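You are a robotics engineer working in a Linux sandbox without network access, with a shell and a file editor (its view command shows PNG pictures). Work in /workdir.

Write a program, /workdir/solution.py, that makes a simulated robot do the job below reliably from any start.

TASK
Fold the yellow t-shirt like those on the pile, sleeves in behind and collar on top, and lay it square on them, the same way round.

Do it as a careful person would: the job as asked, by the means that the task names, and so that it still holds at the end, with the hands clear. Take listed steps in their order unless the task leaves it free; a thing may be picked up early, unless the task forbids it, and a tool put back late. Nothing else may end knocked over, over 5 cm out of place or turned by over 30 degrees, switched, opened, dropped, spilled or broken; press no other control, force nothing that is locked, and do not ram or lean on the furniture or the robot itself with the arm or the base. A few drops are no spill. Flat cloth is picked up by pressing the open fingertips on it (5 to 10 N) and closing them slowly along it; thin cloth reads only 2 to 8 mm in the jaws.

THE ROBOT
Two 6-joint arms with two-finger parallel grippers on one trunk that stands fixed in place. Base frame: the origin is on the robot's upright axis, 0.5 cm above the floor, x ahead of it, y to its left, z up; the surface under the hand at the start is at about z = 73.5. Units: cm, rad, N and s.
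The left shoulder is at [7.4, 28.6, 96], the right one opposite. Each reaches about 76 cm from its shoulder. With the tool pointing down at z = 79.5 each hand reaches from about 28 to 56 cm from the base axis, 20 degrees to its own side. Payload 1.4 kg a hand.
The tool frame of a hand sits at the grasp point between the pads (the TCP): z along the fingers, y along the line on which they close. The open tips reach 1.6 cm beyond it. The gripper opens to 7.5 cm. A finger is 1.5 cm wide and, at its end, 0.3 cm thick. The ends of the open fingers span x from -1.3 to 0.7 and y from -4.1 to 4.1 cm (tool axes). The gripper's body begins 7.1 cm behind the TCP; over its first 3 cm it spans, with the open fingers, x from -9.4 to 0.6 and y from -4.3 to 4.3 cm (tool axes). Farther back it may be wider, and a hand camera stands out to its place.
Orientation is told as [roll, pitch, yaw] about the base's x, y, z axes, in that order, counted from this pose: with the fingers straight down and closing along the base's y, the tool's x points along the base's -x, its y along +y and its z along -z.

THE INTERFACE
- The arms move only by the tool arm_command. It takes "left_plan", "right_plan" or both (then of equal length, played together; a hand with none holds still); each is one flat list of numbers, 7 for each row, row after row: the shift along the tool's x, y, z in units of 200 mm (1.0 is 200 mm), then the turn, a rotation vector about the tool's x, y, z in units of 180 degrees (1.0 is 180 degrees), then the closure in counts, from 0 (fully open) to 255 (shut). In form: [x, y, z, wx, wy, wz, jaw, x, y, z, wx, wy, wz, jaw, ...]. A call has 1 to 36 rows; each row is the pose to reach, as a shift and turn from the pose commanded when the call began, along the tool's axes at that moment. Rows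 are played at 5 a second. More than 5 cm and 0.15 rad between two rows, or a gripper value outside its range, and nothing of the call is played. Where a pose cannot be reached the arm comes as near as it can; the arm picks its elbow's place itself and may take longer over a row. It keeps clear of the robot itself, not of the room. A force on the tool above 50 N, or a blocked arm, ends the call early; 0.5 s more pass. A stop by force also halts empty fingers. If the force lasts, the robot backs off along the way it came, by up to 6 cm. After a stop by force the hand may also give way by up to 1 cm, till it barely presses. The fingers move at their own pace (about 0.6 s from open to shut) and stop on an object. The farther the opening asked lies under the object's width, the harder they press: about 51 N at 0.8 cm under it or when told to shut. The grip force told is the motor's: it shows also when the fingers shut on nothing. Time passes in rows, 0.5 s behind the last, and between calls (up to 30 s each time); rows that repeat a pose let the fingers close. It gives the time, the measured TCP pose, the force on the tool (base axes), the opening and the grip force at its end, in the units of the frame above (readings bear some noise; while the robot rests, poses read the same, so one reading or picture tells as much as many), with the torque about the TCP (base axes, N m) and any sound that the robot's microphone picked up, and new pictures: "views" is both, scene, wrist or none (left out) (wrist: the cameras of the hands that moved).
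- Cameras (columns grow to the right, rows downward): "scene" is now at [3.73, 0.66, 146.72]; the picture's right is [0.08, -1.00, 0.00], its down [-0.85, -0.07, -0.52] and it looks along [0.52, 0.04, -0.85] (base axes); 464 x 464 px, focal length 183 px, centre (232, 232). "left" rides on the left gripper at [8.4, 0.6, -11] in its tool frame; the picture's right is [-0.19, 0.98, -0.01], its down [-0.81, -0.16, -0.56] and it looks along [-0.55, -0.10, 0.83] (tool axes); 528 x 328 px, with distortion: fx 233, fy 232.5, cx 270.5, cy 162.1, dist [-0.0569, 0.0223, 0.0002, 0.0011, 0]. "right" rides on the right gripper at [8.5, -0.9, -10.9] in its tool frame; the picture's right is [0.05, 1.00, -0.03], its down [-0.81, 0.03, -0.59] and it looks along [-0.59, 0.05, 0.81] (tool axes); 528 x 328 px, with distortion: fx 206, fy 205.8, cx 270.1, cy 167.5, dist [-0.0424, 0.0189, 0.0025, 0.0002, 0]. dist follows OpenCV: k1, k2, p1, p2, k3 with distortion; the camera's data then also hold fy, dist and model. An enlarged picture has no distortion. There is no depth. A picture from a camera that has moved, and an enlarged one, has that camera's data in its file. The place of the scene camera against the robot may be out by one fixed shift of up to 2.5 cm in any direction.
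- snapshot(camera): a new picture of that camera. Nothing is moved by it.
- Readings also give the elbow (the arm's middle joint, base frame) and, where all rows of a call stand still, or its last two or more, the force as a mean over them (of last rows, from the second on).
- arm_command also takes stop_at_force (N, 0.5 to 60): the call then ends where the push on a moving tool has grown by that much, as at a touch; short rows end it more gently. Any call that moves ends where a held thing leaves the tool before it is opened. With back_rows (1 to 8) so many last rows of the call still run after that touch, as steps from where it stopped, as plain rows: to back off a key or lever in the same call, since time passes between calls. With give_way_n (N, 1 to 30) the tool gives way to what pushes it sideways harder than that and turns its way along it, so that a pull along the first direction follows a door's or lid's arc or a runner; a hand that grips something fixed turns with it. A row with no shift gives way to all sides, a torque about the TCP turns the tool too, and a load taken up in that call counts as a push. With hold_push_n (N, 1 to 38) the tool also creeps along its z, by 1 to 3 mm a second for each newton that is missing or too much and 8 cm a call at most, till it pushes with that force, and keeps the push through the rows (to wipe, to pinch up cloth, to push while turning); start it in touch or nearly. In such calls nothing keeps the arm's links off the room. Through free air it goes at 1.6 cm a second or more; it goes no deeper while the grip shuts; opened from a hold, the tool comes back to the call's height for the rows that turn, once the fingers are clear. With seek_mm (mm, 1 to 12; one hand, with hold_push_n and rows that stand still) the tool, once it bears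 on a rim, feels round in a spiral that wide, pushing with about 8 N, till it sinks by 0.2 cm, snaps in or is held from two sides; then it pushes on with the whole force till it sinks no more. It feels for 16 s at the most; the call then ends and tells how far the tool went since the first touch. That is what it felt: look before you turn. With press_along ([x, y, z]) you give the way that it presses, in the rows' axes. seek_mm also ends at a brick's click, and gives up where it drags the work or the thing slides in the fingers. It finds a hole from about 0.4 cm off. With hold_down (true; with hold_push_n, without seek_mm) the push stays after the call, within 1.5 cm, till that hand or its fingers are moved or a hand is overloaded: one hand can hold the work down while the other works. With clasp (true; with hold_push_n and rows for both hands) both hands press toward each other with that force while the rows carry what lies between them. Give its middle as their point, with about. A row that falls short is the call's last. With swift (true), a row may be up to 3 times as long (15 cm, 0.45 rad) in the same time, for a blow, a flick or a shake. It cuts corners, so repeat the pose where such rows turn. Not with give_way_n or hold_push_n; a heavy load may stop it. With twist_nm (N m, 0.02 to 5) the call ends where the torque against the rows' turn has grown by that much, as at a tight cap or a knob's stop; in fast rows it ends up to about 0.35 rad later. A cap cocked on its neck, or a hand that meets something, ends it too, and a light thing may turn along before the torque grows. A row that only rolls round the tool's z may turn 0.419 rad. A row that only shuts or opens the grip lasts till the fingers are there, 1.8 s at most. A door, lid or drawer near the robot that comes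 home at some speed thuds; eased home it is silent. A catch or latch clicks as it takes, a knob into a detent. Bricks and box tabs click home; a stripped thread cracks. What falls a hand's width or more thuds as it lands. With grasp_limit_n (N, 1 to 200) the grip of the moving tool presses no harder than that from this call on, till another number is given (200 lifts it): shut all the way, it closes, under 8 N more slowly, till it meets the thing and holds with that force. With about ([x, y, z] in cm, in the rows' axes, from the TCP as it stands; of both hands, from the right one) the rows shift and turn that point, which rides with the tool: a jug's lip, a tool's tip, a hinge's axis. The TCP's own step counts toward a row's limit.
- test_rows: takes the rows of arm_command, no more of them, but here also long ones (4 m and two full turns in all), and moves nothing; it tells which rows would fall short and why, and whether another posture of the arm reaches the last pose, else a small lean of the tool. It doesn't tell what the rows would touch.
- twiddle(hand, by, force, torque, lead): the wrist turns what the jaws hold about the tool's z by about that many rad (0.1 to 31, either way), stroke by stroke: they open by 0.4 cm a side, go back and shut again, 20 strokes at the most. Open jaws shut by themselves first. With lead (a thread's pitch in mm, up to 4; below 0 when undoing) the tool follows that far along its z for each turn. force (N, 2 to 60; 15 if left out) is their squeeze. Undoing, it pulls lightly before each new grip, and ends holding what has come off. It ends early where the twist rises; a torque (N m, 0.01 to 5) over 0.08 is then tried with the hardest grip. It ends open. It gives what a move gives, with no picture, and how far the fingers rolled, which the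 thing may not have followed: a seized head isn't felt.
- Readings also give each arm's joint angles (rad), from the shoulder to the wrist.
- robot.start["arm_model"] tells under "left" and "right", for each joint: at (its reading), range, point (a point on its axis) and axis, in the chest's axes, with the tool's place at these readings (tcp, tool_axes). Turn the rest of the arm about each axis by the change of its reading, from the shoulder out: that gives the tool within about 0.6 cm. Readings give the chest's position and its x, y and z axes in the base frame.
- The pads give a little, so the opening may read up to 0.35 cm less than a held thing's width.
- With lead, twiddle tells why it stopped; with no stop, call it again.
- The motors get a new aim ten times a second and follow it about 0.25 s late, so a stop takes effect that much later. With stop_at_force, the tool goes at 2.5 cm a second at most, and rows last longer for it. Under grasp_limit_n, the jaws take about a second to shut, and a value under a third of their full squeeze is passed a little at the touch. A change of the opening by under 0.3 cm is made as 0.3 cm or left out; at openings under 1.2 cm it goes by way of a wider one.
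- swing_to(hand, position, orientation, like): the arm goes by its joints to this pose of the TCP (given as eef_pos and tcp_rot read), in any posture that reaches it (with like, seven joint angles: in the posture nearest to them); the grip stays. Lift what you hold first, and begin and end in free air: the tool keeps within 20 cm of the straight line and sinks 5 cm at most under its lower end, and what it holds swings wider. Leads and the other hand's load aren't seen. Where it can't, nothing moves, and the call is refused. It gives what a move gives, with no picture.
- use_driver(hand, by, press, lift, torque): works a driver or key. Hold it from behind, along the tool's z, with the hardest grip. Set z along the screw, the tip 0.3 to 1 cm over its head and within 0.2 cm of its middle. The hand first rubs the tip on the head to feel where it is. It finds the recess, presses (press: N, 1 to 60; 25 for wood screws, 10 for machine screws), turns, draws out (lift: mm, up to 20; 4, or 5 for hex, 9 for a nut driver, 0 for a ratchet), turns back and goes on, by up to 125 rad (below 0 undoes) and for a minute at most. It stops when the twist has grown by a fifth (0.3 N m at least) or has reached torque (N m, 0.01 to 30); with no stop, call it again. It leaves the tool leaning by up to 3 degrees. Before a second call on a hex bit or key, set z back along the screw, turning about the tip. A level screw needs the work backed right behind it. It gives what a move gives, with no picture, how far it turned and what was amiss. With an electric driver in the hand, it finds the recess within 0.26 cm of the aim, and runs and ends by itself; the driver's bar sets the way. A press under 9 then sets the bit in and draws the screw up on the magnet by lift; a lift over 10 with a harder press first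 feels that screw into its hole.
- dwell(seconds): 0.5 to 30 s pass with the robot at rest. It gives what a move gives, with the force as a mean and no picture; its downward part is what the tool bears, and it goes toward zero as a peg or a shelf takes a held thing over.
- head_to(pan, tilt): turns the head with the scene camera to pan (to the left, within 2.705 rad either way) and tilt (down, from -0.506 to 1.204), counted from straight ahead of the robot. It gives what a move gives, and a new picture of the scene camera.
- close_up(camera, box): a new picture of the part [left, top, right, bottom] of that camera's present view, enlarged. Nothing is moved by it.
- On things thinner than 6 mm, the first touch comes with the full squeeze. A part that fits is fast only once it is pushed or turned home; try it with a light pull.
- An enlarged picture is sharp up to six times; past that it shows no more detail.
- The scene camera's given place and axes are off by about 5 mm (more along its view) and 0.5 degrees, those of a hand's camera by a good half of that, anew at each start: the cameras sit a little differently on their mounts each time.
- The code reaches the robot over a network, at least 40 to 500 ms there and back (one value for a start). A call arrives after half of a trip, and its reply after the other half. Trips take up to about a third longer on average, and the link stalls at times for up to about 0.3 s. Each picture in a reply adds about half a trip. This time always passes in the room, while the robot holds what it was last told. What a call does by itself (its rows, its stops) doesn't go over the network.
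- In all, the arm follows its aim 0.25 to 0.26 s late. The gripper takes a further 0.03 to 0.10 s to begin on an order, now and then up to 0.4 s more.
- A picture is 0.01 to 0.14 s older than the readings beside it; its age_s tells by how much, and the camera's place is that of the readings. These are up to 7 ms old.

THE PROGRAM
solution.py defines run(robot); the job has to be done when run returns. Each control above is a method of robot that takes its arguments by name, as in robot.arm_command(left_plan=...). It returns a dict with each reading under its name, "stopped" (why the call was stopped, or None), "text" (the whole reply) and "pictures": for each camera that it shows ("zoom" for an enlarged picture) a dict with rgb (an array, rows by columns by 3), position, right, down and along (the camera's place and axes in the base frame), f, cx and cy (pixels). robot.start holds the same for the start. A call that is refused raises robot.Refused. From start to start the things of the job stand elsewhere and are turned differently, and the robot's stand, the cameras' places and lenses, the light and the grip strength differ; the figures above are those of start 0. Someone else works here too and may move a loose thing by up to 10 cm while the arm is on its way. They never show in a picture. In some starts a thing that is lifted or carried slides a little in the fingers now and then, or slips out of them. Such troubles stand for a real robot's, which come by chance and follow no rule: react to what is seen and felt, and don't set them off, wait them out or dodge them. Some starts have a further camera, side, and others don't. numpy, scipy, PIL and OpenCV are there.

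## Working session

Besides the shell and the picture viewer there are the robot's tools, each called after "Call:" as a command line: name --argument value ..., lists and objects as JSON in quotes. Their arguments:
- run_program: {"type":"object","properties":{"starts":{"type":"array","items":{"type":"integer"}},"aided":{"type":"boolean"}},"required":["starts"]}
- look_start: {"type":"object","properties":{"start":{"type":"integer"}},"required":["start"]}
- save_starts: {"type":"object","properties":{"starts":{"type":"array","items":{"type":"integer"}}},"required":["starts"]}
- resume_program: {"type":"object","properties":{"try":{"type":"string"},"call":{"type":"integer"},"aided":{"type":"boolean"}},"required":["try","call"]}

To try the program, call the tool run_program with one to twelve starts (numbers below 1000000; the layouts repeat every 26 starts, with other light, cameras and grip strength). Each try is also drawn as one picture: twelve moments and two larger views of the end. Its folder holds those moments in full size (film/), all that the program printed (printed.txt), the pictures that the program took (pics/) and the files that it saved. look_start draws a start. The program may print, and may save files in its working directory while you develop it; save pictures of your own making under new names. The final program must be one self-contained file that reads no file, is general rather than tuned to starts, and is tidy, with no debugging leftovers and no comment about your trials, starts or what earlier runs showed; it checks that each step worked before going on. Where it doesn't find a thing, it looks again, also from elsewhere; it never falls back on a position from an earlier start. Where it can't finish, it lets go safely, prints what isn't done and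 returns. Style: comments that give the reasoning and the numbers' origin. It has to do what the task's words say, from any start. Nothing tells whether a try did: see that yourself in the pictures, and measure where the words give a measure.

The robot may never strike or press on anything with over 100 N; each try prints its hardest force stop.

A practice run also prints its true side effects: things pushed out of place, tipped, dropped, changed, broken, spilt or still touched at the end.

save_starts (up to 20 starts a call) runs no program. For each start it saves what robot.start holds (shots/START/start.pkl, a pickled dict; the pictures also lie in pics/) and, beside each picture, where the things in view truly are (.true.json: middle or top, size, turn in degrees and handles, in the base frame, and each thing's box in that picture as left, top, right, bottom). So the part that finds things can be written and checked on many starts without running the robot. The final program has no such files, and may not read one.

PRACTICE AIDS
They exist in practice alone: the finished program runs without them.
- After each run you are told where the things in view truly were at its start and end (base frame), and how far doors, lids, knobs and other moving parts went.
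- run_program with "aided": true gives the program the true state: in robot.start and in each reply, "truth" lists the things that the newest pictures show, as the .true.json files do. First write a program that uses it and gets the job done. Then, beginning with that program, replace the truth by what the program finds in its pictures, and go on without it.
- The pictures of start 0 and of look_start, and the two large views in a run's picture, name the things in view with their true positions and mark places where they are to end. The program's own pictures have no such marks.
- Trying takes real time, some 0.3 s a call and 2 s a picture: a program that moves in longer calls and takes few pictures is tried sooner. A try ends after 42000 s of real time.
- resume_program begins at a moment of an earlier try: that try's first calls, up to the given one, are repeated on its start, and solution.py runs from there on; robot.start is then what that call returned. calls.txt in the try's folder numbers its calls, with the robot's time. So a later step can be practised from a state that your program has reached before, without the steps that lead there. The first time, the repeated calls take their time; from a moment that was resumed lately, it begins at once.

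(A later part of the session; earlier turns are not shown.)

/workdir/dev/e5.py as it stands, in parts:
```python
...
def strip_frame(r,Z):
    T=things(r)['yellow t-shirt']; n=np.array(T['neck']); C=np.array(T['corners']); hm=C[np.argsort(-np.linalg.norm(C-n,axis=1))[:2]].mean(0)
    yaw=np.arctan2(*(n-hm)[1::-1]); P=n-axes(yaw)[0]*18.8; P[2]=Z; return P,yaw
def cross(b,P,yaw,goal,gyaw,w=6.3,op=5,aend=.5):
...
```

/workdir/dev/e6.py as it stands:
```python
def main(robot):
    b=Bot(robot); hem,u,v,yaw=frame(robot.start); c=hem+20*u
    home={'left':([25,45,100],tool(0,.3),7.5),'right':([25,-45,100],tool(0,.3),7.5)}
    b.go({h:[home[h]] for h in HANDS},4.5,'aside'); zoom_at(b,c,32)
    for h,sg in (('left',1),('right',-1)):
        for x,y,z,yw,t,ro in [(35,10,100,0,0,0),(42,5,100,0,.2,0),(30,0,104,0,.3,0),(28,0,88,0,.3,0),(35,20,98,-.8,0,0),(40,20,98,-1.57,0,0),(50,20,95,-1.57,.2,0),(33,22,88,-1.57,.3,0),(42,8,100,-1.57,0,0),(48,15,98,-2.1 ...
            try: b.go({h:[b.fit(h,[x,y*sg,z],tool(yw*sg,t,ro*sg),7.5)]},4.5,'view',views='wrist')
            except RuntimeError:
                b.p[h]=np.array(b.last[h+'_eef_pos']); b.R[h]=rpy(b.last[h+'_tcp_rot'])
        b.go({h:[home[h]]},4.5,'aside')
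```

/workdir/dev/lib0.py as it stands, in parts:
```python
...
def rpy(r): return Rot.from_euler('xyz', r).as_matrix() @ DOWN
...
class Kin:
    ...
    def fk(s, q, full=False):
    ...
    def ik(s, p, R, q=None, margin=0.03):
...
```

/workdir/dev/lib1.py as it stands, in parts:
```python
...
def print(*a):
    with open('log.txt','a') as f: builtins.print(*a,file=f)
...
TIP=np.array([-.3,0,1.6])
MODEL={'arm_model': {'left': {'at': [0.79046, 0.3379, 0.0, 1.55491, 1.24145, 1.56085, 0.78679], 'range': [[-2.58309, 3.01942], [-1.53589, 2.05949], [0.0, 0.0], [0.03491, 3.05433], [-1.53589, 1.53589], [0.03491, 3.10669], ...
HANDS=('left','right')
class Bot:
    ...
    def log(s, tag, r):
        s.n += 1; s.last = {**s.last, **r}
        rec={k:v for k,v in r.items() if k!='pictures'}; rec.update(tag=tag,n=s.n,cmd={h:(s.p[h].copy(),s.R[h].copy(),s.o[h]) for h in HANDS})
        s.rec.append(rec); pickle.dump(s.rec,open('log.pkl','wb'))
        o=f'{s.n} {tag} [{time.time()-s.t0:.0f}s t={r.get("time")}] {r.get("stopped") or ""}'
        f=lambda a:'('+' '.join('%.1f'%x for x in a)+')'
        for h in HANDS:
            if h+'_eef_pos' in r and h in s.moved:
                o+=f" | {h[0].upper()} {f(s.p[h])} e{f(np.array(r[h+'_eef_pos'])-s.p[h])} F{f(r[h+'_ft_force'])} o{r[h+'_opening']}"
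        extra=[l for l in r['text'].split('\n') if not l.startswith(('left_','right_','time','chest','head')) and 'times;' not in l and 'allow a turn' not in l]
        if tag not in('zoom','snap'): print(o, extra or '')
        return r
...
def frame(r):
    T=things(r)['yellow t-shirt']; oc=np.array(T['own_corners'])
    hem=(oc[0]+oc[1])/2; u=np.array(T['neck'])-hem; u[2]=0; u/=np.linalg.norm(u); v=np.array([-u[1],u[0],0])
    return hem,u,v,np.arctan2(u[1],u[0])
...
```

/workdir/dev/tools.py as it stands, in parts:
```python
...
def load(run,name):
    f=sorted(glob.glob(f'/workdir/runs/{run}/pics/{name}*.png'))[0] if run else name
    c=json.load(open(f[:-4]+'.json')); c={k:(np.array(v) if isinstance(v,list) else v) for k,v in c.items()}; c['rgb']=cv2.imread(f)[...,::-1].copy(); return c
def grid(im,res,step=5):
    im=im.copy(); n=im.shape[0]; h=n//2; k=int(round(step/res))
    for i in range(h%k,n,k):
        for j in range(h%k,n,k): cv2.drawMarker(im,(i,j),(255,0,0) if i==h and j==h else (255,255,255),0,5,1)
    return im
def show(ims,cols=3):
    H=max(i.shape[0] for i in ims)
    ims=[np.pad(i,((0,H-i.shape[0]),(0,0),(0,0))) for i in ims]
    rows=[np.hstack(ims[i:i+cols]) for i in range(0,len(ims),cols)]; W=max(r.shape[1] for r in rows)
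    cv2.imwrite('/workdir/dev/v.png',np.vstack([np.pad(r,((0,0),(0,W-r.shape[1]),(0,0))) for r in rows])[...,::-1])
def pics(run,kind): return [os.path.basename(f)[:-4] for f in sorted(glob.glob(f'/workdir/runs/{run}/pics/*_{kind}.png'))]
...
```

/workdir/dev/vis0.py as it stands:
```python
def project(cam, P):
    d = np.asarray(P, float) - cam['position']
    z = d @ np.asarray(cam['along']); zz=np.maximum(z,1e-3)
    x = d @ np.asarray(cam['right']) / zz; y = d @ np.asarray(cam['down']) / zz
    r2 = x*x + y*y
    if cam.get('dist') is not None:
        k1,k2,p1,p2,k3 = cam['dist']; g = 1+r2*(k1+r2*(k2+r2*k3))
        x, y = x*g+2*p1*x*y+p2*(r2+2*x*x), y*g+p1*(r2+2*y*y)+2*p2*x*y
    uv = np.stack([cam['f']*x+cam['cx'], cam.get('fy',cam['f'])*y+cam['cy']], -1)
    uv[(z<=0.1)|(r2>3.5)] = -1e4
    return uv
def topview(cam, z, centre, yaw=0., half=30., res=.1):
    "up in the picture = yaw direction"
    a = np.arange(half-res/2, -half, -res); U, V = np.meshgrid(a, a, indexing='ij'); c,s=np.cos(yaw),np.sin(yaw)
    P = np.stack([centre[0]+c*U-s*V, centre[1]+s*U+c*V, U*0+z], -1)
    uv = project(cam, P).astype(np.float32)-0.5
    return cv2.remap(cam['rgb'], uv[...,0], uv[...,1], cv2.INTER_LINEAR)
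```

View /workdir/dev/v.png

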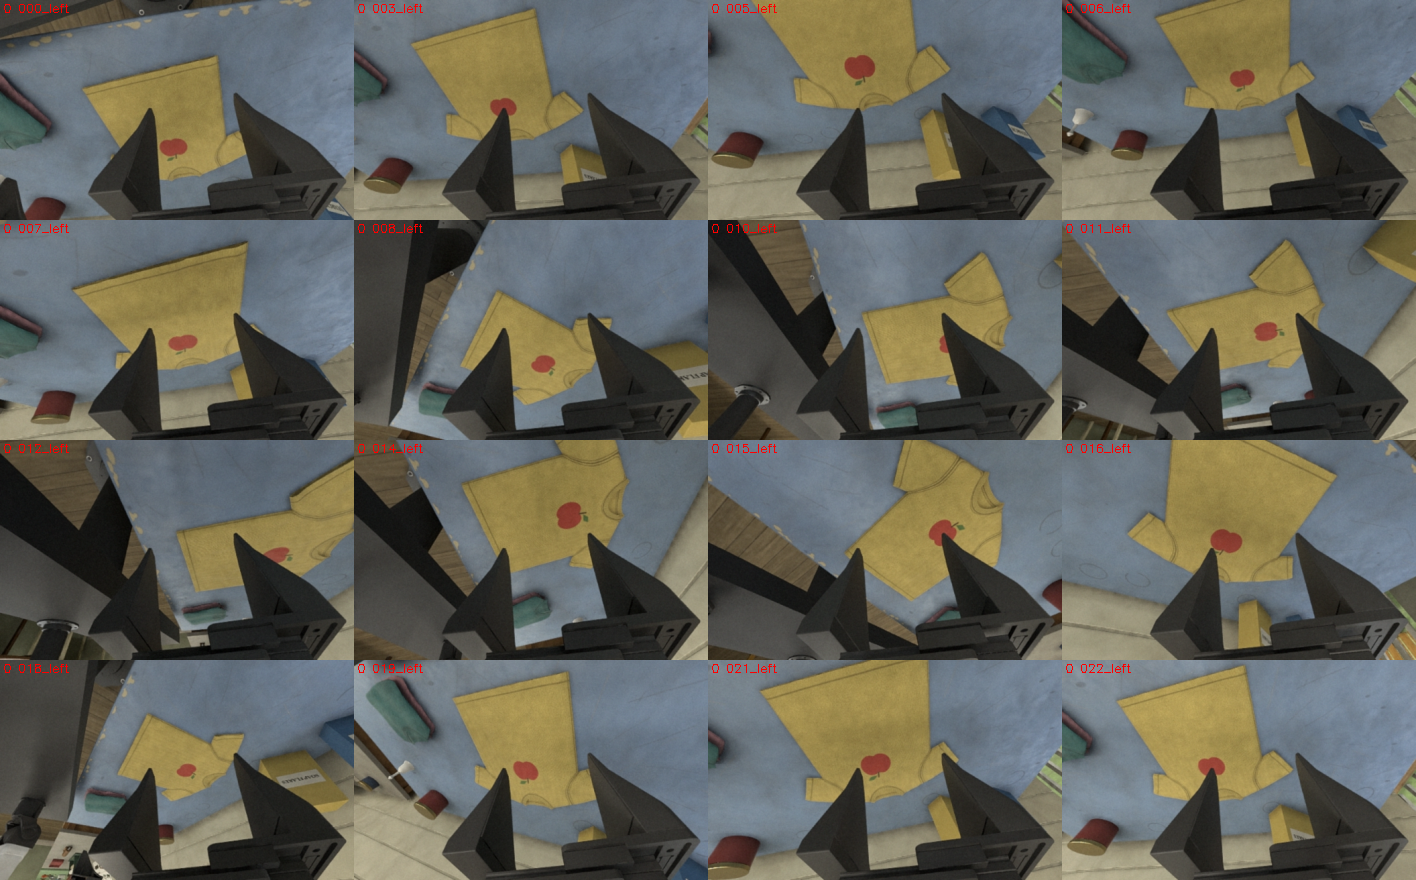

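```bash
cd /workdir/dev; cat > calib.py <<'EOF'
from tools import *
import sys
HALF=[(0,15.2),(22.9,15.4),(22,19.1),(30,24),(35.7,15.5),(39.2,7),(40.5,5.2),(39.5,2.5)]
POLY=np.array(HALF+[(39.3,0)]+[(u,-v) for u,v in HALF[::-1]],float)
def sdist(P,poly=POLY):
    A=poly; B=np.roll(poly,-1,0); d=B-A
    t=np.clip(((P[:,None]-A)*d).sum(2)/(d*d).sum(1),0,1); e=P[:,None]-A-t[...,None]*d
    n=np.linalg.norm(e,axis=2); k=n.argmin(1); i=np.arange(len(P))
    return n[i,k]*np.sign(d[k,0]*e[i,k,1]-d[k,1]*e[i,k,0])
def rays(c,uv):
    K=np.array([[c['f'],0,c['cx']],[0,c.get('fy',c['f']),c['cy']],[0,0,1.]])
    x=cv2.undistortPoints(uv.reshape(-1,1,2).astype(float),K,np.array(c.get('dist',[0]*5),float)).reshape(-1,2)
    return np.c_[x,np.ones(len(x))]
def edge(c):
    im=cv2.GaussianBlur(c['rgb'],(0,0),.7).astype(float); s=im.sum(2)+1
    y=(np.minimum(im[...,0],im[...,1]*1.15)-im[...,2])
    thr=0.5*np.percentile(y[y>35],60)+.5*np.median(y[y<0])
    m=(y>thr).astype(np.uint8)
    n,l,st,_=cv2.connectedComponentsWithStats(m); m=(l==1+st[1:,4].argmax()).astype(np.uint8)
    cn=max(cv2.findContours(m,cv2.RETR_EXTERNAL,cv2.CHAIN_APPROX_NONE)[0],key=len)[:,0]
    dark=cv2.dilate(((im.max(2)<75)&(abs(y)<12)).astype(np.uint8),np.ones((7,7),np.uint8))
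    H,W=m.shape
    ok=(dark[cn[:,1],cn[:,0]]==0)&(cn[:,0]>2)&(cn[:,1]>2)&(cn[:,0]<W-3)&(cn[:,1]<H-3)
    t=np.roll(cn,-3,0)-np.roll(cn,3,0); t=t/np.maximum(np.linalg.norm(t,axis=1),1e-6)[:,None]
    return (cn+.5+.45*np.c_[-t[:,1],t[:,0]])[ok][::2]
def frame(r):
    tr=r['truth']; tr=tr['things'] if isinstance(tr,dict) else tr
    T=[t for t in tr if t['name']=='yellow t-shirt'][0]; oc=np.array(T['own_corners'])
    hem=(oc[0]+oc[1])/2; u=np.array(T['neck'])-hem; u[2]=0; u/=np.linalg.norm(u); v=np.array([-u[1],u[0],0])
    return hem,u,v
if __name__=='__main__':
  out=[]
  for s in (0,5,7,21):
    run=f'010_start{s}'; L=pickle.load(open(f'../runs/{run}/log.pkl','rb'))
    hem,u,v=frame([r for r in L if r['tag']=='zoom'][0])
    for h in ('left','right'):
        for n in pics(run,h)[1:]:
            c=load(run,n); Rc=np.c_[c['right'],c['down'],c['along']]
            rec=min([r for r in L if h+'_eef_pos' in r],key=lambda r:abs(np.linalg.norm(rpy(r[h+'_tcp_rot']).T@(c['position']-r[h+'_eef_pos'])-[8.4,0,-11]))+abs(r['n']-int(n[:3]))*.3)
            d=rays(c,edge(c))@Rc.T; p=np.array(rec[h+'_eef_pos'])
            def res(x):
                Q=Rot.from_rotvec(x[3:]).as_matrix(); o=p+x[:3]+Q@(c['position']-p); dd=d@Q.T
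                t=(hem[2]+.2-o[2])/np.minimum(dd[:,2],-.05); P=o+dd*t[:,None]-hem
                return np.r_[sdist(np.c_[P@u,P@v])*c['f']/t,x[:3]/1.5]
            x=np.zeros(6)
            for fs in (20,4,1): o=least_squares(res,x,loss='cauchy' if fs<20 else 'soft_l1',f_scale=fs,x_scale=[1,1,1,.03,.03,.03]); x=o.x
            R=rpy(rec[h+'_tcp_rot'])
            print(s,n,rec['n'],'dp',x[:3],'rot base',np.degrees(x[3:]),'tool',np.degrees(R.T@x[3:]),'rms %.2f'%np.median(abs(o.fun)),len(d))
            out.append(dict(s=s,h=h,n=n,x=x,q=rec[h+'_joint angles'],p=p,R=R,F=rec[h+'_ft_force'],cmd=rec['cmd'][h],rms=np.median(abs(o.fun)),d=d,cp=c['position'],f=c['f'],fr=(hem,u,v)))
  pickle.dump(out,open('cal.pkl','wb'))
EOF
python calib.py | awk '$1==0 || $1==5'
```

```text
0 003_left 3 dp [0. 0. 0.] rot base [0. 0. 0.] tool [-0.  0. -0.] rms 6.25 360
0 005_left 4 dp [0.39 0.18 0.08] rot base [ 2.81  0.76 -2.45] tool [-2.11  0.88  3.04] rms 0.52 248
0 006_left 5 dp [ 0.28  0.37 -0.21] rot base [ 3.19  0.09 -2.79] tool [-2.14  0.23  3.66] rms 0.36 263
0 007_left 6 dp [ 0.62  0.69 -0.27] rot base [ 3.26  0.16 -2.47] tool [-2.37  0.22  3.33] rms 0.46 242
0 008_left 7 dp [ 0.1  -0.08  0.7 ] rot base [ 2.13  0.84 -2.45] tool [-0.87  2.09  2.47] rms 0.41 229
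0 010_left 8 dp [-0.28  0.28 -0.08] rot base [ 0.8   0.26 -2.37] tool [0.24 0.79 2.38] rms 0.41 306
0 011_left 9 dp [-0.11 -0.06 -0.17] rot base [ 1.07  0.28 -2.24] tool [0.74 0.92 2.2 ] rms 0.55 277
0 012_left 10 dp [ 0.44  0.13 -0.33] rot base [ 0.    1.17 -0.75] tool [1.34 0.   0.38] rms 3.98 240
0 014_left 11 dp [ 0.14  0.22 -0.04] rot base [ 1.82  0.27 -2.31] tool [0.54 1.44 2.52] rms 0.34 284
0 015_left 12 dp [-0.6   0.63  0.92] rot base [ 1.65  0.06 -0.51] tool [0.87 1.32 0.71] rms 3.80 324
0 016_left 13 dp [ 0.49  0.64 -0.4 ] rot base [ 2.64  0.6  -2.87] tool [-2.22 -0.76  3.17] rms 0.44 317
0 018_left 14 dp [-0.17 -0.16 -0.03] rot base [ 1.61  0.52 -2.27] tool [-0.08  1.51  2.4 ] rms 0.37 214
0 019_left 15 dp [0.14 0.15 0.06] rot base [ 1.71 -0.25 -2.31] tool [-1.67  0.66  2.25] rms 0.37 323
0 021_left 16 dp [ 0.41  0.05 -0.07] rot base [ 3.12  0.66 -2.81] tool [-2.56  0.32  3.38] rms 0.40 337
0 022_left 17 dp [ 0. -0.  0.] rot base [0. 0. 0.] tool [-0.  0. -0.] rms 6.35 378
0 025_right 19 dp [-0.67 -1.75  0.27] rot base [-4.38  9.65  1.48] tool [ 4.17  9.78 -1.26] rms 0.32 294
0 026_right 20 dp [-1.71 -2.24 -0.64] rot base [-4.62  9.76  1.58] tool [ 4.03  9.92 -2.09] rms 0.41 250
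0 027_right 21 dp [ 0.48 -3.64 -1.05] rot base [-7.    8.02  2.18] tool [ 6.01  8.17 -3.91] rms 0.32 309
0 029_right 22 dp [ 0.66 -3.76 -0.7 ] rot base [-7.74  8.26  1.68] tool [ 6.91  8.31 -3.76] rms 0.37 263
0 030_right 23 dp [-0.71 -1.67  0.4 ] rot base [-1.97  9.96  1.42] tool [-5.83  8.31 -1.42] rms 0.42 235
0 031_right 24 dp [-1.05 -2.13 -0.37] rot base [-1.84  9.35  0.97] tool [-9.35  1.91 -0.85] rms 0.39 298
0 033_right 25 dp [-2.51 -1.29 -0.63] rot base [-0.59  9.69  0.93] tool [-9.67  0.51  1.12] rms 0.42 310
0 034_right 26 dp [-0.35 -1.33 -0.29] rot base [-0.86  9.94  1.28] tool [-9.89  0.94  1.63] rms 0.42 284
0 035_right 27 dp [-0.56 -2.75 -0.7 ] rot base [-4.9   9.41  1.74] tool [-9.65  4.53 -1.37] rms 0.33 270
0 037_right 28 dp [-1.22 -1.96 -1.08] rot base [-2.86  9.83  1.27] tool [-9.9  -2.75 -0.99] rms 0.50 260
0 038_right 29 dp [-0.57 -2.92 -0.85] rot base [-6.02  8.88  1.67] tool [ 9.77  4.2  -2.2 ] rms 0.36 296
0 040_right 30 dp [-0.59 -0.76 -0.46] rot base [-0.39 10.09  1.87] tool [-7.19  7.33  0.24] rms 0.36 197
0 041_right 31 dp [-0.72 -1.25  0.72] rot base [-1.57  9.87  1.34] tool [1.52 9.65 2.5 ] rms 0.25 232
0 043_right 32 dp [-0.3  -3.16 -0.28] rot base [-6.12  8.81  1.64] tool [ 5.8   8.52 -3.4 ] rms 0.29 361
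0 044_right 33 dp [-0.84 -1.94 -0.06] rot base [-4.21  9.46  1.49] tool [ 4.01  9.58 -1.29] rms 0.33 326
5 003_left 3 dp [-0.58 -0.19  0.98] rot base [ 0.09 -0.21 -1.43] tool [ 0.03 -0.14  1.44] rms 0.50 272
5 005_left 4 dp [-1.04 -0.89  0.32] rot base [ 1.1  -1.04 -0.78] tool [-0.87 -1.    1.08] rms 0.62 251
5 006_left 5 dp [-0.88 -0.04  0.49] rot base [ 0.39  0.35 -1.93] tool [0.26 0.45 1.93] rms 0.58 237
5 007_left 6 dp [-0.77 -0.25  0.22] rot base [ 1.17  0.05 -0.25] tool [-1.04  0.07  0.59] rms 1.52 331
5 009_left 7 dp [-0.48  0.34  0.65] rot base [-1.15 -0.79 -1.58] tool [ 0.24 -1.38  1.57] rms 0.43 353
5 010_left 8 dp [0.01 0.48 0.7 ] rot base [-1.38 -0.61 -1.05] tool [-0.6  -1.39  1.04] rms 0.49 368
5 011_left 9 dp [0.31 0.55 0.63] rot base [-1.07 -0.93 -1.2 ] tool [-0.68 -1.14  1.3 ] rms 0.45 333
5 013_left 10 dp [0. 0. 0.] rot base [0. 0. 0.] tool [ 0.  0. -0.] rms 8.22 396
5 014_left 11 dp [ 0.94 -0.26  0.96] rot base [ 0.35  0.7  -2.05] tool [0.92 0.05 2.  ] rms 0.39 245
5 015_left 12 dp [0.3  0.39 0.63] rot base [-1.47 -0.3  -1.55] tool [-1.03 -1.28  1.39] rms 0.54 321
5 017_left 13 dp [-0.28 -0.32  0.49] rot base [ 0.37  0.63 -1.57] tool [-0.5   0.44  1.6 ] rms 0.42 279
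5 019_left 14 dp [-0.57  0.27  0.95] rot base [-0.36 -0.99 -1.54] tool [ 0.01 -0.95  1.6 ] rms 0.34 272
5 020_left 15 dp [-0.49  0.11  1.19] rot base [-0.01 -1.16 -1.21] tool [ 0.02 -0.61  1.56] rms 0.53 294
5 022_left 16 dp [-0.47  0.12  0.67] rot base [-0.23  0.71 -1.57] tool [0.51 0.56 1.56] rms 0.66 290
5 023_left 17 dp [-0.47 -0.19  0.97] rot base [ 0.23 -0.07 -1.27] tool [-0.13 -0.01  1.28] rms 0.52 273
5 026_right 19 dp [-0.56  1.05  1.09] rot base [ 1.94 -4.6  -0.32] tool [-1.92 -4.61  0.24] rms 0.44 251
5 027_right 20 dp [-0.45  1.24  1.19] rot base [ 2.04 -4.04 -0.53] tool [-1.86 -4.07  0.86] rms 0.60 237
5 028_right 21 dp [-1.37  1.72  1.08] rot base [ 3.36 -3.03  0.01] tool [-3.22 -3.04  0.92] rms 0.40 234
5 030_right 22 dp [-1.17  1.4   0.91] rot base [ 3.84 -2.85 -0.25] tool [-3.59 -2.87  1.35] rms 0.54 313
5 031_right 23 dp [-0.47  0.41  0.72] rot base [ 1.91 -5.23 -0.43] tool [ 2.38 -5.03  0.48] rms 0.36 259
5 032_right 24 dp [-0.29  0.22  0.88] rot base [ 2.   -5.24 -0.63] tool [ 5.22 -2.04  0.66] rms 0.54 295
5 034_right 25 dp [-0.16 -0.11  1.09] rot base [ 0.87 -5.5  -0.57] tool [ 5.5  -0.88 -0.5 ] rms 0.47 280
5 035_right 26 dp [ 0.61 -0.19  1.36] rot base [ 0.84 -4.14  0.03] tool [ 3.96 -0.82 -1.21] rms 2.00 300
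5 036_right 27 dp [-0.14  0.71  1.15] rot base [ 2.78 -4.08 -0.29] tool [ 4.12 -2.71  0.29] rms 0.34 294
5 038_right 28 dp [-0.14  0.28  1.24] rot base [ 2.46 -4.85 -0.35] tool [5.42 0.36 0.42] rms 0.54 302
5 039_right 29 dp [-0.67  1.75  0.91] rot base [ 2.65 -3.55 -0.12] tool [-4.16 -1.46  0.44] rms 0.39 289
5 041_right 30 dp [ 37.89  38.88 -25.87] rot base [-37.01  89.04 -19.83] tool [-29.91  89.03  29.48] rms 3.75 137
5 042_right 31 dp [-0.39  0.25  1.17] rot base [ 1.   -5.27 -0.49] tool [-0.98 -5.06 -1.55] rms 0.46 258
5 044_right 32 dp [-0.93  1.63  0.72] rot base [ 3.17 -3.42 -0.01] tool [-3.16 -3.3   0.93] rms 0.49 270
5 045_right 33 dp [-0.43  1.06  1.17] rot base [ 1.88 -4.45 -0.52] tool [-1.85 -4.47  0.47] rms 0.44 251
```

```bash
cd /workdir/dev; cat > calib2.py <<'EOF'
from calib import *
D=pickle.load(open('cal.pkl','rb'))
for s in (0,5,7,21):
  st=pickle.load(open(f'../shots/{s}/start.pkl','rb'))
  for h in ('left','right'):
    K=Kin(st,h); V=[d for d in D if d['s']==s and d['h']==h and d['rms']<.8]
    if len(V)<4: print(s,h,len(V)); continue
    for d in V:
        q=np.array(d['q'])[K.idx]; p,R,P,A=K.fk(q,True); d['J']=np.vstack([np.cross(A,p-P).T,A.T]); d['qq']=q; d['p0']=p; d['R0']=R
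    def pose(x,d):
        p,R=K.fk(d['qq']+x[:6]); Q=R@d['R0'].T; tp=d['p']+p-d['p0']
        return tp,Q
    def res(x,per=False):
        o_=[]
        for d in V:
            hem,u,v=d['fr']; tp,Q=pose(x,d)
            o=tp+Q@(d['cp']-d['p']+d['R']@x[6:9]); dd=d['d']@(Q@Rot.from_rotvec(d['R']@x[9:12]).as_matrix()).T
            t=(hem[2]+.2-o[2])/np.minimum(dd[:,2],-.05); P=o+dd*t[:,None]-hem
            o_.append(sdist(np.c_[P@u,P@v])*d['f']/t)
        if per: return o_
        return np.r_[np.concatenate(o_),x[:6]/.05*3,x[6:9]/.2*3,x[9:12]/.005*3]
    x=np.zeros(12)+1e-3
    for fs in (20,3,1): o=least_squares(res,x,loss='soft_l1',f_scale=fs,x_scale=[.03]*6+[1]*3+[.03]*3); x=o.x
    print(s,h,len(V),'dq',np.degrees(x[:6]),'cam',x[6:9],np.degrees(x[9:]),'\n   px',np.array([np.median(abs(r)) for r in res(x,True)]))
    print('   fk err',np.array([np.linalg.norm(d['p']-d['p0']) for d in V]))
    for d in V[:8:2]:
        tp,Q=pose(x,d); print('     ',d['p'],'model',tp-d['p'],np.degrees(Rot.from_matrix(Q).as_rotvec()),'free',d['x'][:3],np.degrees(d['x'][3:]))
EOF
python calib2.py
```

```text
0 left 11 dq [-0.58  0.19  0.27  0.77  0.36 -3.14] cam [-0.45 -0.45 -0.14] [-0.64  0.09  0.05] 
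   px [0.89 0.76 1.58 0.81 0.98 1.19 0.57 1.04 1.11 0.78 0.87]
   fk err [0.07 0.04 0.05 0.02 0.05 0.09 0.09 0.08 0.04 0.05 0.03]
      [ 41.15   5.46 101.88] model [-0.01  0.89 -0.29] [ 1.74  0.72 -2.38] free [0.39 0.18 0.08] [ 2.81  0.76 -2.45]
      [27.16 -0.36 90.33] model [ 0.12  0.92 -0.25] [ 2.15  0.39 -2.35] free [ 0.62  0.69 -0.27] [ 3.26  0.16 -2.47]
      [39.89 20.37 99.8 ] model [-0.    0.59 -0.17] [ 0.78  1.03 -2.56] free [-0.28  0.28 -0.08] [ 0.8   0.26 -2.37]
      [ 41.44   8.44 101.54] model [ 0.2   0.67 -0.22] [ 1.48  0.47 -2.44] free [ 0.14  0.22 -0.04] [ 1.82  0.27 -2.31]
0 right 15 dq [-1.84  3.99 -4.1   9.64 -1.14 -2.52] cam [-0.72 -0.67 -0.36] [-0.86  0.8   0.03] 
   px [0.83 3.41 2.05 5.25 1.4  2.44 4.56 5.38 0.8  1.56 1.56 1.12 1.48 1.04 0.79]
   fk err [0.07 0.07 0.02 0.02 0.08 0.03 0.09 0.1  0.05 0.08 0.06 0.05 0.04 0.04 0.06]
      [ 35.56  -9.71 101.74] model [-1.57 -2.   -0.28] [-3.93  8.7   0.77] free [-0.67 -1.75  0.27] [-4.38  9.65  1.48]
      [ 30.12   0.74 105.55] model [-0.79 -2.62 -1.02] [-7.54  6.74  0.8 ] free [ 0.48 -3.64 -1.05] [-7.    8.02  2.18]
      [ 35.36 -19.88  99.49] model [-1.74 -1.55  0.33] [-2.3   9.32  0.62] free [-0.71 -1.67  0.4 ] [-1.97  9.96  1.42]
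      [ 50.7  -20.34  96.99] model [-2.2  -1.65 -1.28] [-1.06  9.03  0.72] free [-2.51 -1.29 -0.63] [-0.59  9.69  0.93]
5 left 13 dq [-0.72  0.09 -0.21 -0.13 -1.35 -2.2 ] cam [ 0.42 -0.11 -0.74] [-0.53 -0.12  0.03] 
   px [0.71 1.03 1.19 0.82 0.82 0.85 0.47 0.66 0.57 1.04 0.89 0.62 1.04]
   fk err [0.06 0.07 0.07 0.03 0.05 0.04 0.03 0.06 0.07 0.05 0.05 0.06 0.06]
      [ 34.56  10.39 101.76] model [0.16 0.13 0.08] [-1.11  0.34 -1.61] free [-0.58 -0.19  0.98] [ 0.09 -0.21 -1.43]
      [ 29.34  -0.36 105.26] model [0.14 0.12 0.03] [-0.29  0.77 -1.7 ] free [-0.88 -0.04  0.49] [ 0.39  0.35 -1.93]
      [39.93 20.45 99.83] model [ 0.27  0.01 -0.06] [-1.34  0.25 -1.49] free [0.01 0.48 0.7 ] [-1.38 -0.61 -1.05]
      [ 41.41   8.39 101.56] model [ 0.32  0.05 -0.02] [-0.9   0.33 -1.7 ] free [ 0.94 -0.26  0.96] [ 0.35  0.7  -2.05]
5 right 13 dq [ 0.69  0.    1.12 -4.7  -0.02  0.95] cam [ 1.12  0.33 -1.46] [ 0.32 -0.85 -0.03] 
   px [1.14 1.6  1.19 1.06 0.68 1.06 2.31 1.11 1.51 0.92 1.22 0.57 1.3 ]
   fk err [0.04 0.03 0.03 0.06 0.05 0.05 0.06 0.05 0.04 0.02 0.08 0.07 0.08]
      [ 34.44 -10.25 101.66] model [ 1.13  1.27 -0.52] [ 1.98 -2.98 -0.25] free [-0.56  1.05  1.09] [ 1.94 -4.6  -0.32]
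      [ 29.35   0.11 104.91] model [ 0.63  1.71 -0.22] [ 3.2  -2.06 -0.2 ] free [-1.37  1.72  1.08] [ 3.36 -3.03  0.01]
      [ 34.66 -20.37  99.66] model [ 1.25  1.   -0.7 ] [ 1.42 -3.3  -0.26] free [-0.47  0.41  0.72] [ 1.91 -5.23 -0.43]
      [ 49.4  -20.75  96.63] model [ 1.37  0.92 -0.37] [ 0.95 -3.27 -0.24] free [-0.16 -0.11  1.09] [ 0.87 -5.5  -0.57]
7 left 13 dq [-1.51  0.31 -0.46  1.58 -1.95 -2.46] cam [ 0.51  0.59 -0.34] [ 0.51  0.34 -0.01] 
   px [0.7  1.01 1.66 1.26 1.53 1.65 1.07 1.14 1.2  1.19 1.14 0.8  0.74]
   fk err [0.05 0.03 0.04 0.04 0.06 0.05 0.03 0.05 0.09 0.06 0.02 0.06 0.04]
      [ 34.75  10.59 101.43] model [-0.2   0.7   0.13] [-0.82  2.06 -1.11] free [-0.96  0.98  0.45] [-0.99  2.09 -1.38]
      [ 29.49  -0.21 105.16] model [ 0.03  0.85 -0.07] [ 0.69  2.27 -1.28] free [-0.76  1.05 -0.05] [ 1.14  2.83 -1.77]
      [49.72 20.4  96.85] model [-0.2   0.69 -0.08] [-1.43  1.29 -1.09] free [0.31 1.23 0.27] [-1.04  1.49 -0.86]
      [ 41.76   8.61 101.76] model [ 0.02  0.76 -0.14] [-0.41  2.01 -1.25] free [1.91 1.27 0.33] [ 0.5   4.16 -2.19]
7 right 12 dq [-1.36  0.35  0.72 -0.94 -2.55  3.47] cam [ 0.16 -0.32 -0.94] [ 0.37 -0.11  0.06] 
   px [0.85 0.95 0.65 0.91 0.81 0.69 0.62 0.55 1.15 1.05 1.01 1.35]
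   fk err [0.01 0.03 0.03 0.04 0.04 0.09 0.07 0.04 0.01 0.04 0.01 0.05]
      [ 34.72 -10.4  101.79] model [ 0.27  0.31 -0.37] [ 2.37  1.62 -4.58] free [-0.54 -0.35  0.48] [ 2.22  0.54 -4.84]
      [ 34.49 -20.28  99.56] model [-0.1   0.26 -0.56] [ 2.31  1.12 -4.81] free [-0.37 -0.37  0.45] [ 2.35 -0.09 -5.18]
      [ 33.16 -22.87  89.28] model [-0.33  0.1  -0.41] [ 2.43  1.77 -4.49] free [-0.09 -0.27  0.52] [ 1.92  1.08 -4.65]
      [ 47.83 -15.21 100.25] model [-0.01 -0.35 -0.77] [ 2.64  1.41 -4.46] free [ 0.04 -0.4   0.34] [ 2.69  0.69 -5.1 ]
21 left 13 dq [-0.16  1.15 -0.59 -0.25  0.33 -1.71] cam [ 0.56 -0.16 -1.35] [-0.13  0.07  0.06] 
   px [1.08 1.54 0.64 1.55 1.26 0.92 1.3  0.84 0.92 1.03 1.37 1.32 0.63]
   fk err [0.01 0.03 0.06 0.07 0.06 0.04 0.03 0.06 0.08 0.05 0.03 0.06 0.03]
      [ 34.58  10.44 101.42] model [ 0.46  0.09 -0.45] [ 0.58  0.03 -1.51] free [-0.52 -0.1   1.07] [ 1.14 -0.36 -1.47]
      [ 29.54  -0.3  105.03] model [ 0.43 -0.09 -0.45] [ 1.   -0.13 -1.38] free [-0.68 -0.26  0.41] [ 1.23 -0.47 -1.77]
      [34.61 20.08 99.67] model [ 0.53  0.11 -0.36] [ 0.43  0.18 -1.55] free [-0.45  0.37  0.88] [ 0.44 -0.74 -0.87]
      [ 41.82   8.4  101.47] model [ 0.56 -0.05 -0.49] [ 0.71 -0.1  -1.46] free [1.29 0.56 0.9 ] [ 1.17  0.87 -1.87]
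21 right 13 dq [ 0.82  1.47 -0.36 -4.17  0.59  2.37] cam [ 1.12  0.31 -1.37] [ 0.54 -1.35 -0.01] 
   px [1.43 1.55 1.19 0.69 1.89 2.   1.68 1.91 1.74 0.91 1.36 0.65 1.1 ]
   fk err [0.04 0.03 0.04 0.02 0.05 0.04 0.03 0.05 0.05 0.02 0.06 0.07 0.07]
      [ 34.54 -10.55 101.56] model [ 1.54  1.49 -0.78] [ 1.32 -2.79 -1.61] free [-0.28  1.09  0.76] [ 1.31 -4.99 -1.89]
      [ 29.44   0.29 104.81] model [ 0.94  2.09 -0.48] [ 2.94 -2.12 -1.57] free [-1.    1.66  0.95] [ 3.47 -3.57 -1.28]
      [ 39.8  -20.39  99.77] model [ 1.55  1.11 -0.76] [ 0.73 -3.04 -1.58] free [-0.02  0.55  0.63] [ 1.52 -4.95 -2.02]
      [ 41.65  -8.58 101.68] model [ 1.21  1.56 -0.68] [ 1.77 -2.52 -1.63] free [0.05 1.64 1.06] [ 2.09 -4.53 -1.41]
```

```bash
cd /workdir/dev; cat > calib3.py <<'EOF'
from calib import *
D=pickle.load(open('cal.pkl','rb'))
for s,h in ((0,'right'),(5,'right'),(21,'right'),(7,'left')):
    st=pickle.load(open(f'../shots/{s}/start.pkl','rb'))
    K=Kin(st,h); V=[d for d in D if d['s']==s and d['h']==h and d['rms']<.8]
    print(s,h,K.at)
    for d in V:
        q=np.array(d['q'])[K.idx]; p,R=K.fk(q)
        q2,e=K.ik(p+d['x'][:3],Rot.from_rotvec(d['x'][3:]).as_matrix()@R,q,margin=-1)
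        print('  q',q,'dq',np.degrees(q2-q))
EOF
python calib3.py
```

```text
0 right [0.23 0.16 1.78 1.19 1.56 0.23]
  q [0.54 0.35 1.25 1.38 1.57 0.54] dq [ -2.14   8.05 -11.16  13.7   -1.24  -3.54]
  q [0.59 0.6  0.86 1.36 1.68 0.58] dq [ -1.83   6.99 -11.    14.45  -2.2   -3.  ]
  q [0.92 0.36 1.08 1.42 1.81 0.9 ] dq [-4.95  4.31 -4.48  9.28 -3.07 -6.78]
  q [0.96 0.33 1.74 0.88 1.81 0.93] dq [-5.19  4.68 -4.76  9.84 -2.51 -6.77]
  q [ 0.39  0.28  1.45  1.39  1.58 -0.41] dq [-2.72  6.65 -7.83 11.22 -1.49 -4.22]
  q [ 0.39  0.37  1.32  1.38  1.57 -1.17] dq [-3.13  5.23 -6.23 10.45 -1.58 -4.09]
  q [ 0.24  0.65  0.98  1.35  1.39 -1.33] dq [-1.53  4.43 -6.34 11.96 -1.75 -2.37]
  q [ 0.24  0.06  2.09  0.93  1.29 -1.31] dq [-3.12  8.39 -8.11 10.95 -1.15 -4.62]
  q [ 0.63  0.52  1.    1.36  1.58 -0.94] dq [ -3.22   7.25 -10.81  14.13  -2.1   -4.66]
  q [ 0.45  0.56  1.02  1.36  1.58 -1.66] dq [ -2.36   6.88 -10.22  13.52  -1.83  -3.44]
  q [0.81 0.73 0.9  1.36 1.66 1.4 ] dq [ -2.83   7.52 -11.39  14.11  -2.29  -4.34]
  q [ 0.18 -0.14  1.59  1.43  1.4  -0.59] dq [-2.29  7.51 -5.95  9.19 -1.88 -3.97]
  q [0.32 0.26 1.63 1.11 1.2  0.34] dq [-2.04  7.11 -9.38 13.49 -1.55 -3.57]
  q [0.82 0.64 1.   1.37 1.77 0.84] dq [-3.28  6.05 -8.62 12.23 -2.13 -4.9 ]
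  q [0.55 0.41 1.19 1.38 1.57 0.55] dq [-2.23  7.21 -9.67 12.78 -1.4  -3.61]
5 right [0.58 0.35 1.54 1.28 1.57 0.58]
  q [0.54 0.36 1.24 1.45 1.57 0.54] dq [ 2.26 -4.35  3.14 -3.71  1.14  2.44]
  q [0.6  0.61 0.85 1.46 1.68 0.59] dq [ 2.03 -3.9   3.87 -4.17  1.31  2.31]
  q [0.92 0.36 1.1  1.44 1.8  0.9 ] dq [ 3.57 -2.37  1.33 -2.65  1.44  3.38]
  q [0.97 0.32 1.75 0.89 1.81 0.94] dq [ 2.95 -3.3   2.75 -3.45  1.    3.15]
  q [ 0.39  0.27  1.45  1.42  1.58 -0.41] dq [ 1.04 -5.71  4.77 -4.61  0.32  1.46]
  q [ 0.39  0.37  1.32  1.45  1.57 -1.17] dq [ 0.57 -5.66  5.43 -5.36  0.24  1.19]
  q [ 0.24  0.66  0.98  1.4   1.39 -1.32] dq [ 0.1  -7.06  9.33 -7.92  0.54  0.61]
  q [ 0.63  0.53  1.02  1.41  1.58 -0.95] dq [ 1.01 -4.26  4.34 -4.99  0.47  1.22]
  q [ 0.44  0.56  1.03  1.42  1.58 -1.65] dq [ 0.41 -5.75  6.88 -6.55  0.01  0.77]
  q [0.81 0.73 0.89 1.43 1.66 1.41] dq [ 2.45 -2.84  3.05 -4.31  1.16  2.46]
  q [0.31 0.25 1.64 1.11 1.2  0.33] dq [ 0.92 -5.71  4.09 -4.17  0.95  1.34]
  q [0.82 0.65 1.   1.44 1.77 0.84] dq [ 2.55 -3.59  3.99 -4.51  0.67  2.56]
  q [0.55 0.39 1.22 1.45 1.57 0.55] dq [ 2.1  -3.92  2.48 -3.3   1.13  2.5 ]
21 right [0.55 0.29 1.61 1.26 1.57 0.55]
  q [0.53 0.36 1.25 1.44 1.57 0.53] dq [ 2.34 -4.07  3.47 -4.28  2.07  3.98]
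  q [0.59 0.61 0.85 1.46 1.67 0.59] dq [  1.37  -9.8   15.25 -11.54   1.54   2.37]
  q [0.93 0.36 1.11 1.43 1.8  0.9 ] dq [ 3.29 -2.41  1.8  -3.23  2.12  4.27]
  q [0.97 0.33 1.75 0.88 1.81 0.95] dq [ 2.83 -1.92  1.2  -2.85  1.92  4.09]
  q [ 0.39  0.37  1.32  1.45  1.57 -1.16] dq [ 1.01 -4.16  4.09 -5.05  0.69  3.  ]
  q [ 0.23  0.66  0.97  1.42  1.38 -1.32] dq [ 0.55 -5.84  8.4  -7.93  0.99  2.35]
  q [ 0.63  0.52  1.01  1.42  1.57 -0.95] dq [ 2.27 -2.02  1.32 -4.1   1.88  3.35]
  q [ 0.44  0.56  1.03  1.42  1.58 -1.65] dq [ 1.03 -6.21  8.44 -7.79  0.45  3.1 ]
  q [0.81 0.73 0.9  1.43 1.66 1.41] dq [ 2.24 -3.08  4.14 -4.92  1.73  3.35]
  q [ 0.18 -0.15  1.61  1.42  1.41 -0.59] dq [ 1.78 -5.    2.14 -3.13  1.66  4.04]
  q [0.31 0.25 1.64 1.12 1.2  0.33] dq [ 1.91 -4.85  2.99 -3.76  2.46  3.27]
  q [0.81 0.65 1.   1.44 1.77 0.84] dq [ 2.53 -3.22  4.17 -5.07  1.68  3.96]
  q [0.55 0.37 1.24 1.43 1.57 0.55] dq [ 2.82 -3.22  2.44 -3.73  2.46  4.7 ]
7 left [0.68 0.12 1.55 1.46 1.56 0.68]
  q [0.53 0.36 1.25 1.43 1.57 0.53] dq [-1.38 -1.56  1.36  1.58 -2.13 -2.59]
  q [0.59 0.64 0.81 1.45 1.68 0.58] dq [ 5.29  4.89 -7.63  6.46  4.54  5.93]
  q [0.92 0.37 1.08 1.45 1.8  0.89] dq [-0.84 -0.57  0.65  2.09 -2.08 -2.25]
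  q [ 0.39  0.27  1.45  1.42  1.58 -0.41] dq [-2.12  0.26 -1.22  2.78 -1.84 -2.97]
  q [ 0.24  0.66  0.98  1.39  1.38 -1.33] dq [-2.19  2.23 -4.49  4.06 -1.64 -2.96]
  q [ 0.24  0.07  2.07  0.94  1.29 -1.32] dq [-2.54  1.81 -2.16  2.9  -1.48 -3.36]
  q [ 0.63  0.53  0.99  1.43  1.58 -0.94] dq [ -3.68   8.85 -15.73  10.71  -2.8   -5.51]
  q [ 0.44  0.55  1.04  1.41  1.58 -1.66] dq [ -2.49   5.65 -10.07   7.01  -1.84  -3.66]
  q [0.81 0.73 0.89 1.43 1.66 1.41] dq [-0.71  3.21 -5.97  5.44 -1.81 -2.  ]
  q [ 0.18 -0.14  1.61  1.43  1.4  -0.6 ] dq [-2.52  0.59 -1.37  3.2  -2.19 -3.46]
  q [0.32 0.25 1.64 1.11 1.2  0.34] dq [-1.88 -1.12  0.96  1.87 -2.31 -2.93]
  q [0.82 0.64 1.02 1.43 1.77 0.84] dq [-1.62 -1.94  2.67  0.49 -2.5  -3.11]
  q [0.55 0.39 1.21 1.45 1.58 0.55] dq [-1.45 -0.85  0.33  2.25 -2.03 -2.47]
```

```bash
cd /workdir/dev; cat > t.py <<'EOF'
from calib import *
D=pickle.load(open('cal.pkl','rb'))
ims=[]
for d in [d for d in D if d['s']==0 and d['h']=='right'][0:12:2]:
    c=load('010_start0',d['n']); x=d['x']; Q=Rot.from_rotvec(x[3:]).as_matrix()
    c['position']=d['p']+x[:3]+Q@(c['position']-d['p'])
    for k in ('right','down','along'): c[k]=Q@c[k]
    hem,u,v=d['fr']; im=topview(c,hem[2]+.2,hem+u*15,np.arctan2(u[1],u[0]),40,.16)
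    pp=np.c_[(40-POLY[:,1])/.16,(40-(POLY[:,0]-15))/.16]-.5
    cv2.polylines(im,[np.int32(pp*16)],True,(255,0,0),1,cv2.LINE_AA,4); ims.append(grid(im,.16,10))
show(ims,3)
EOF
python t.py
```

```text
(no output)
```

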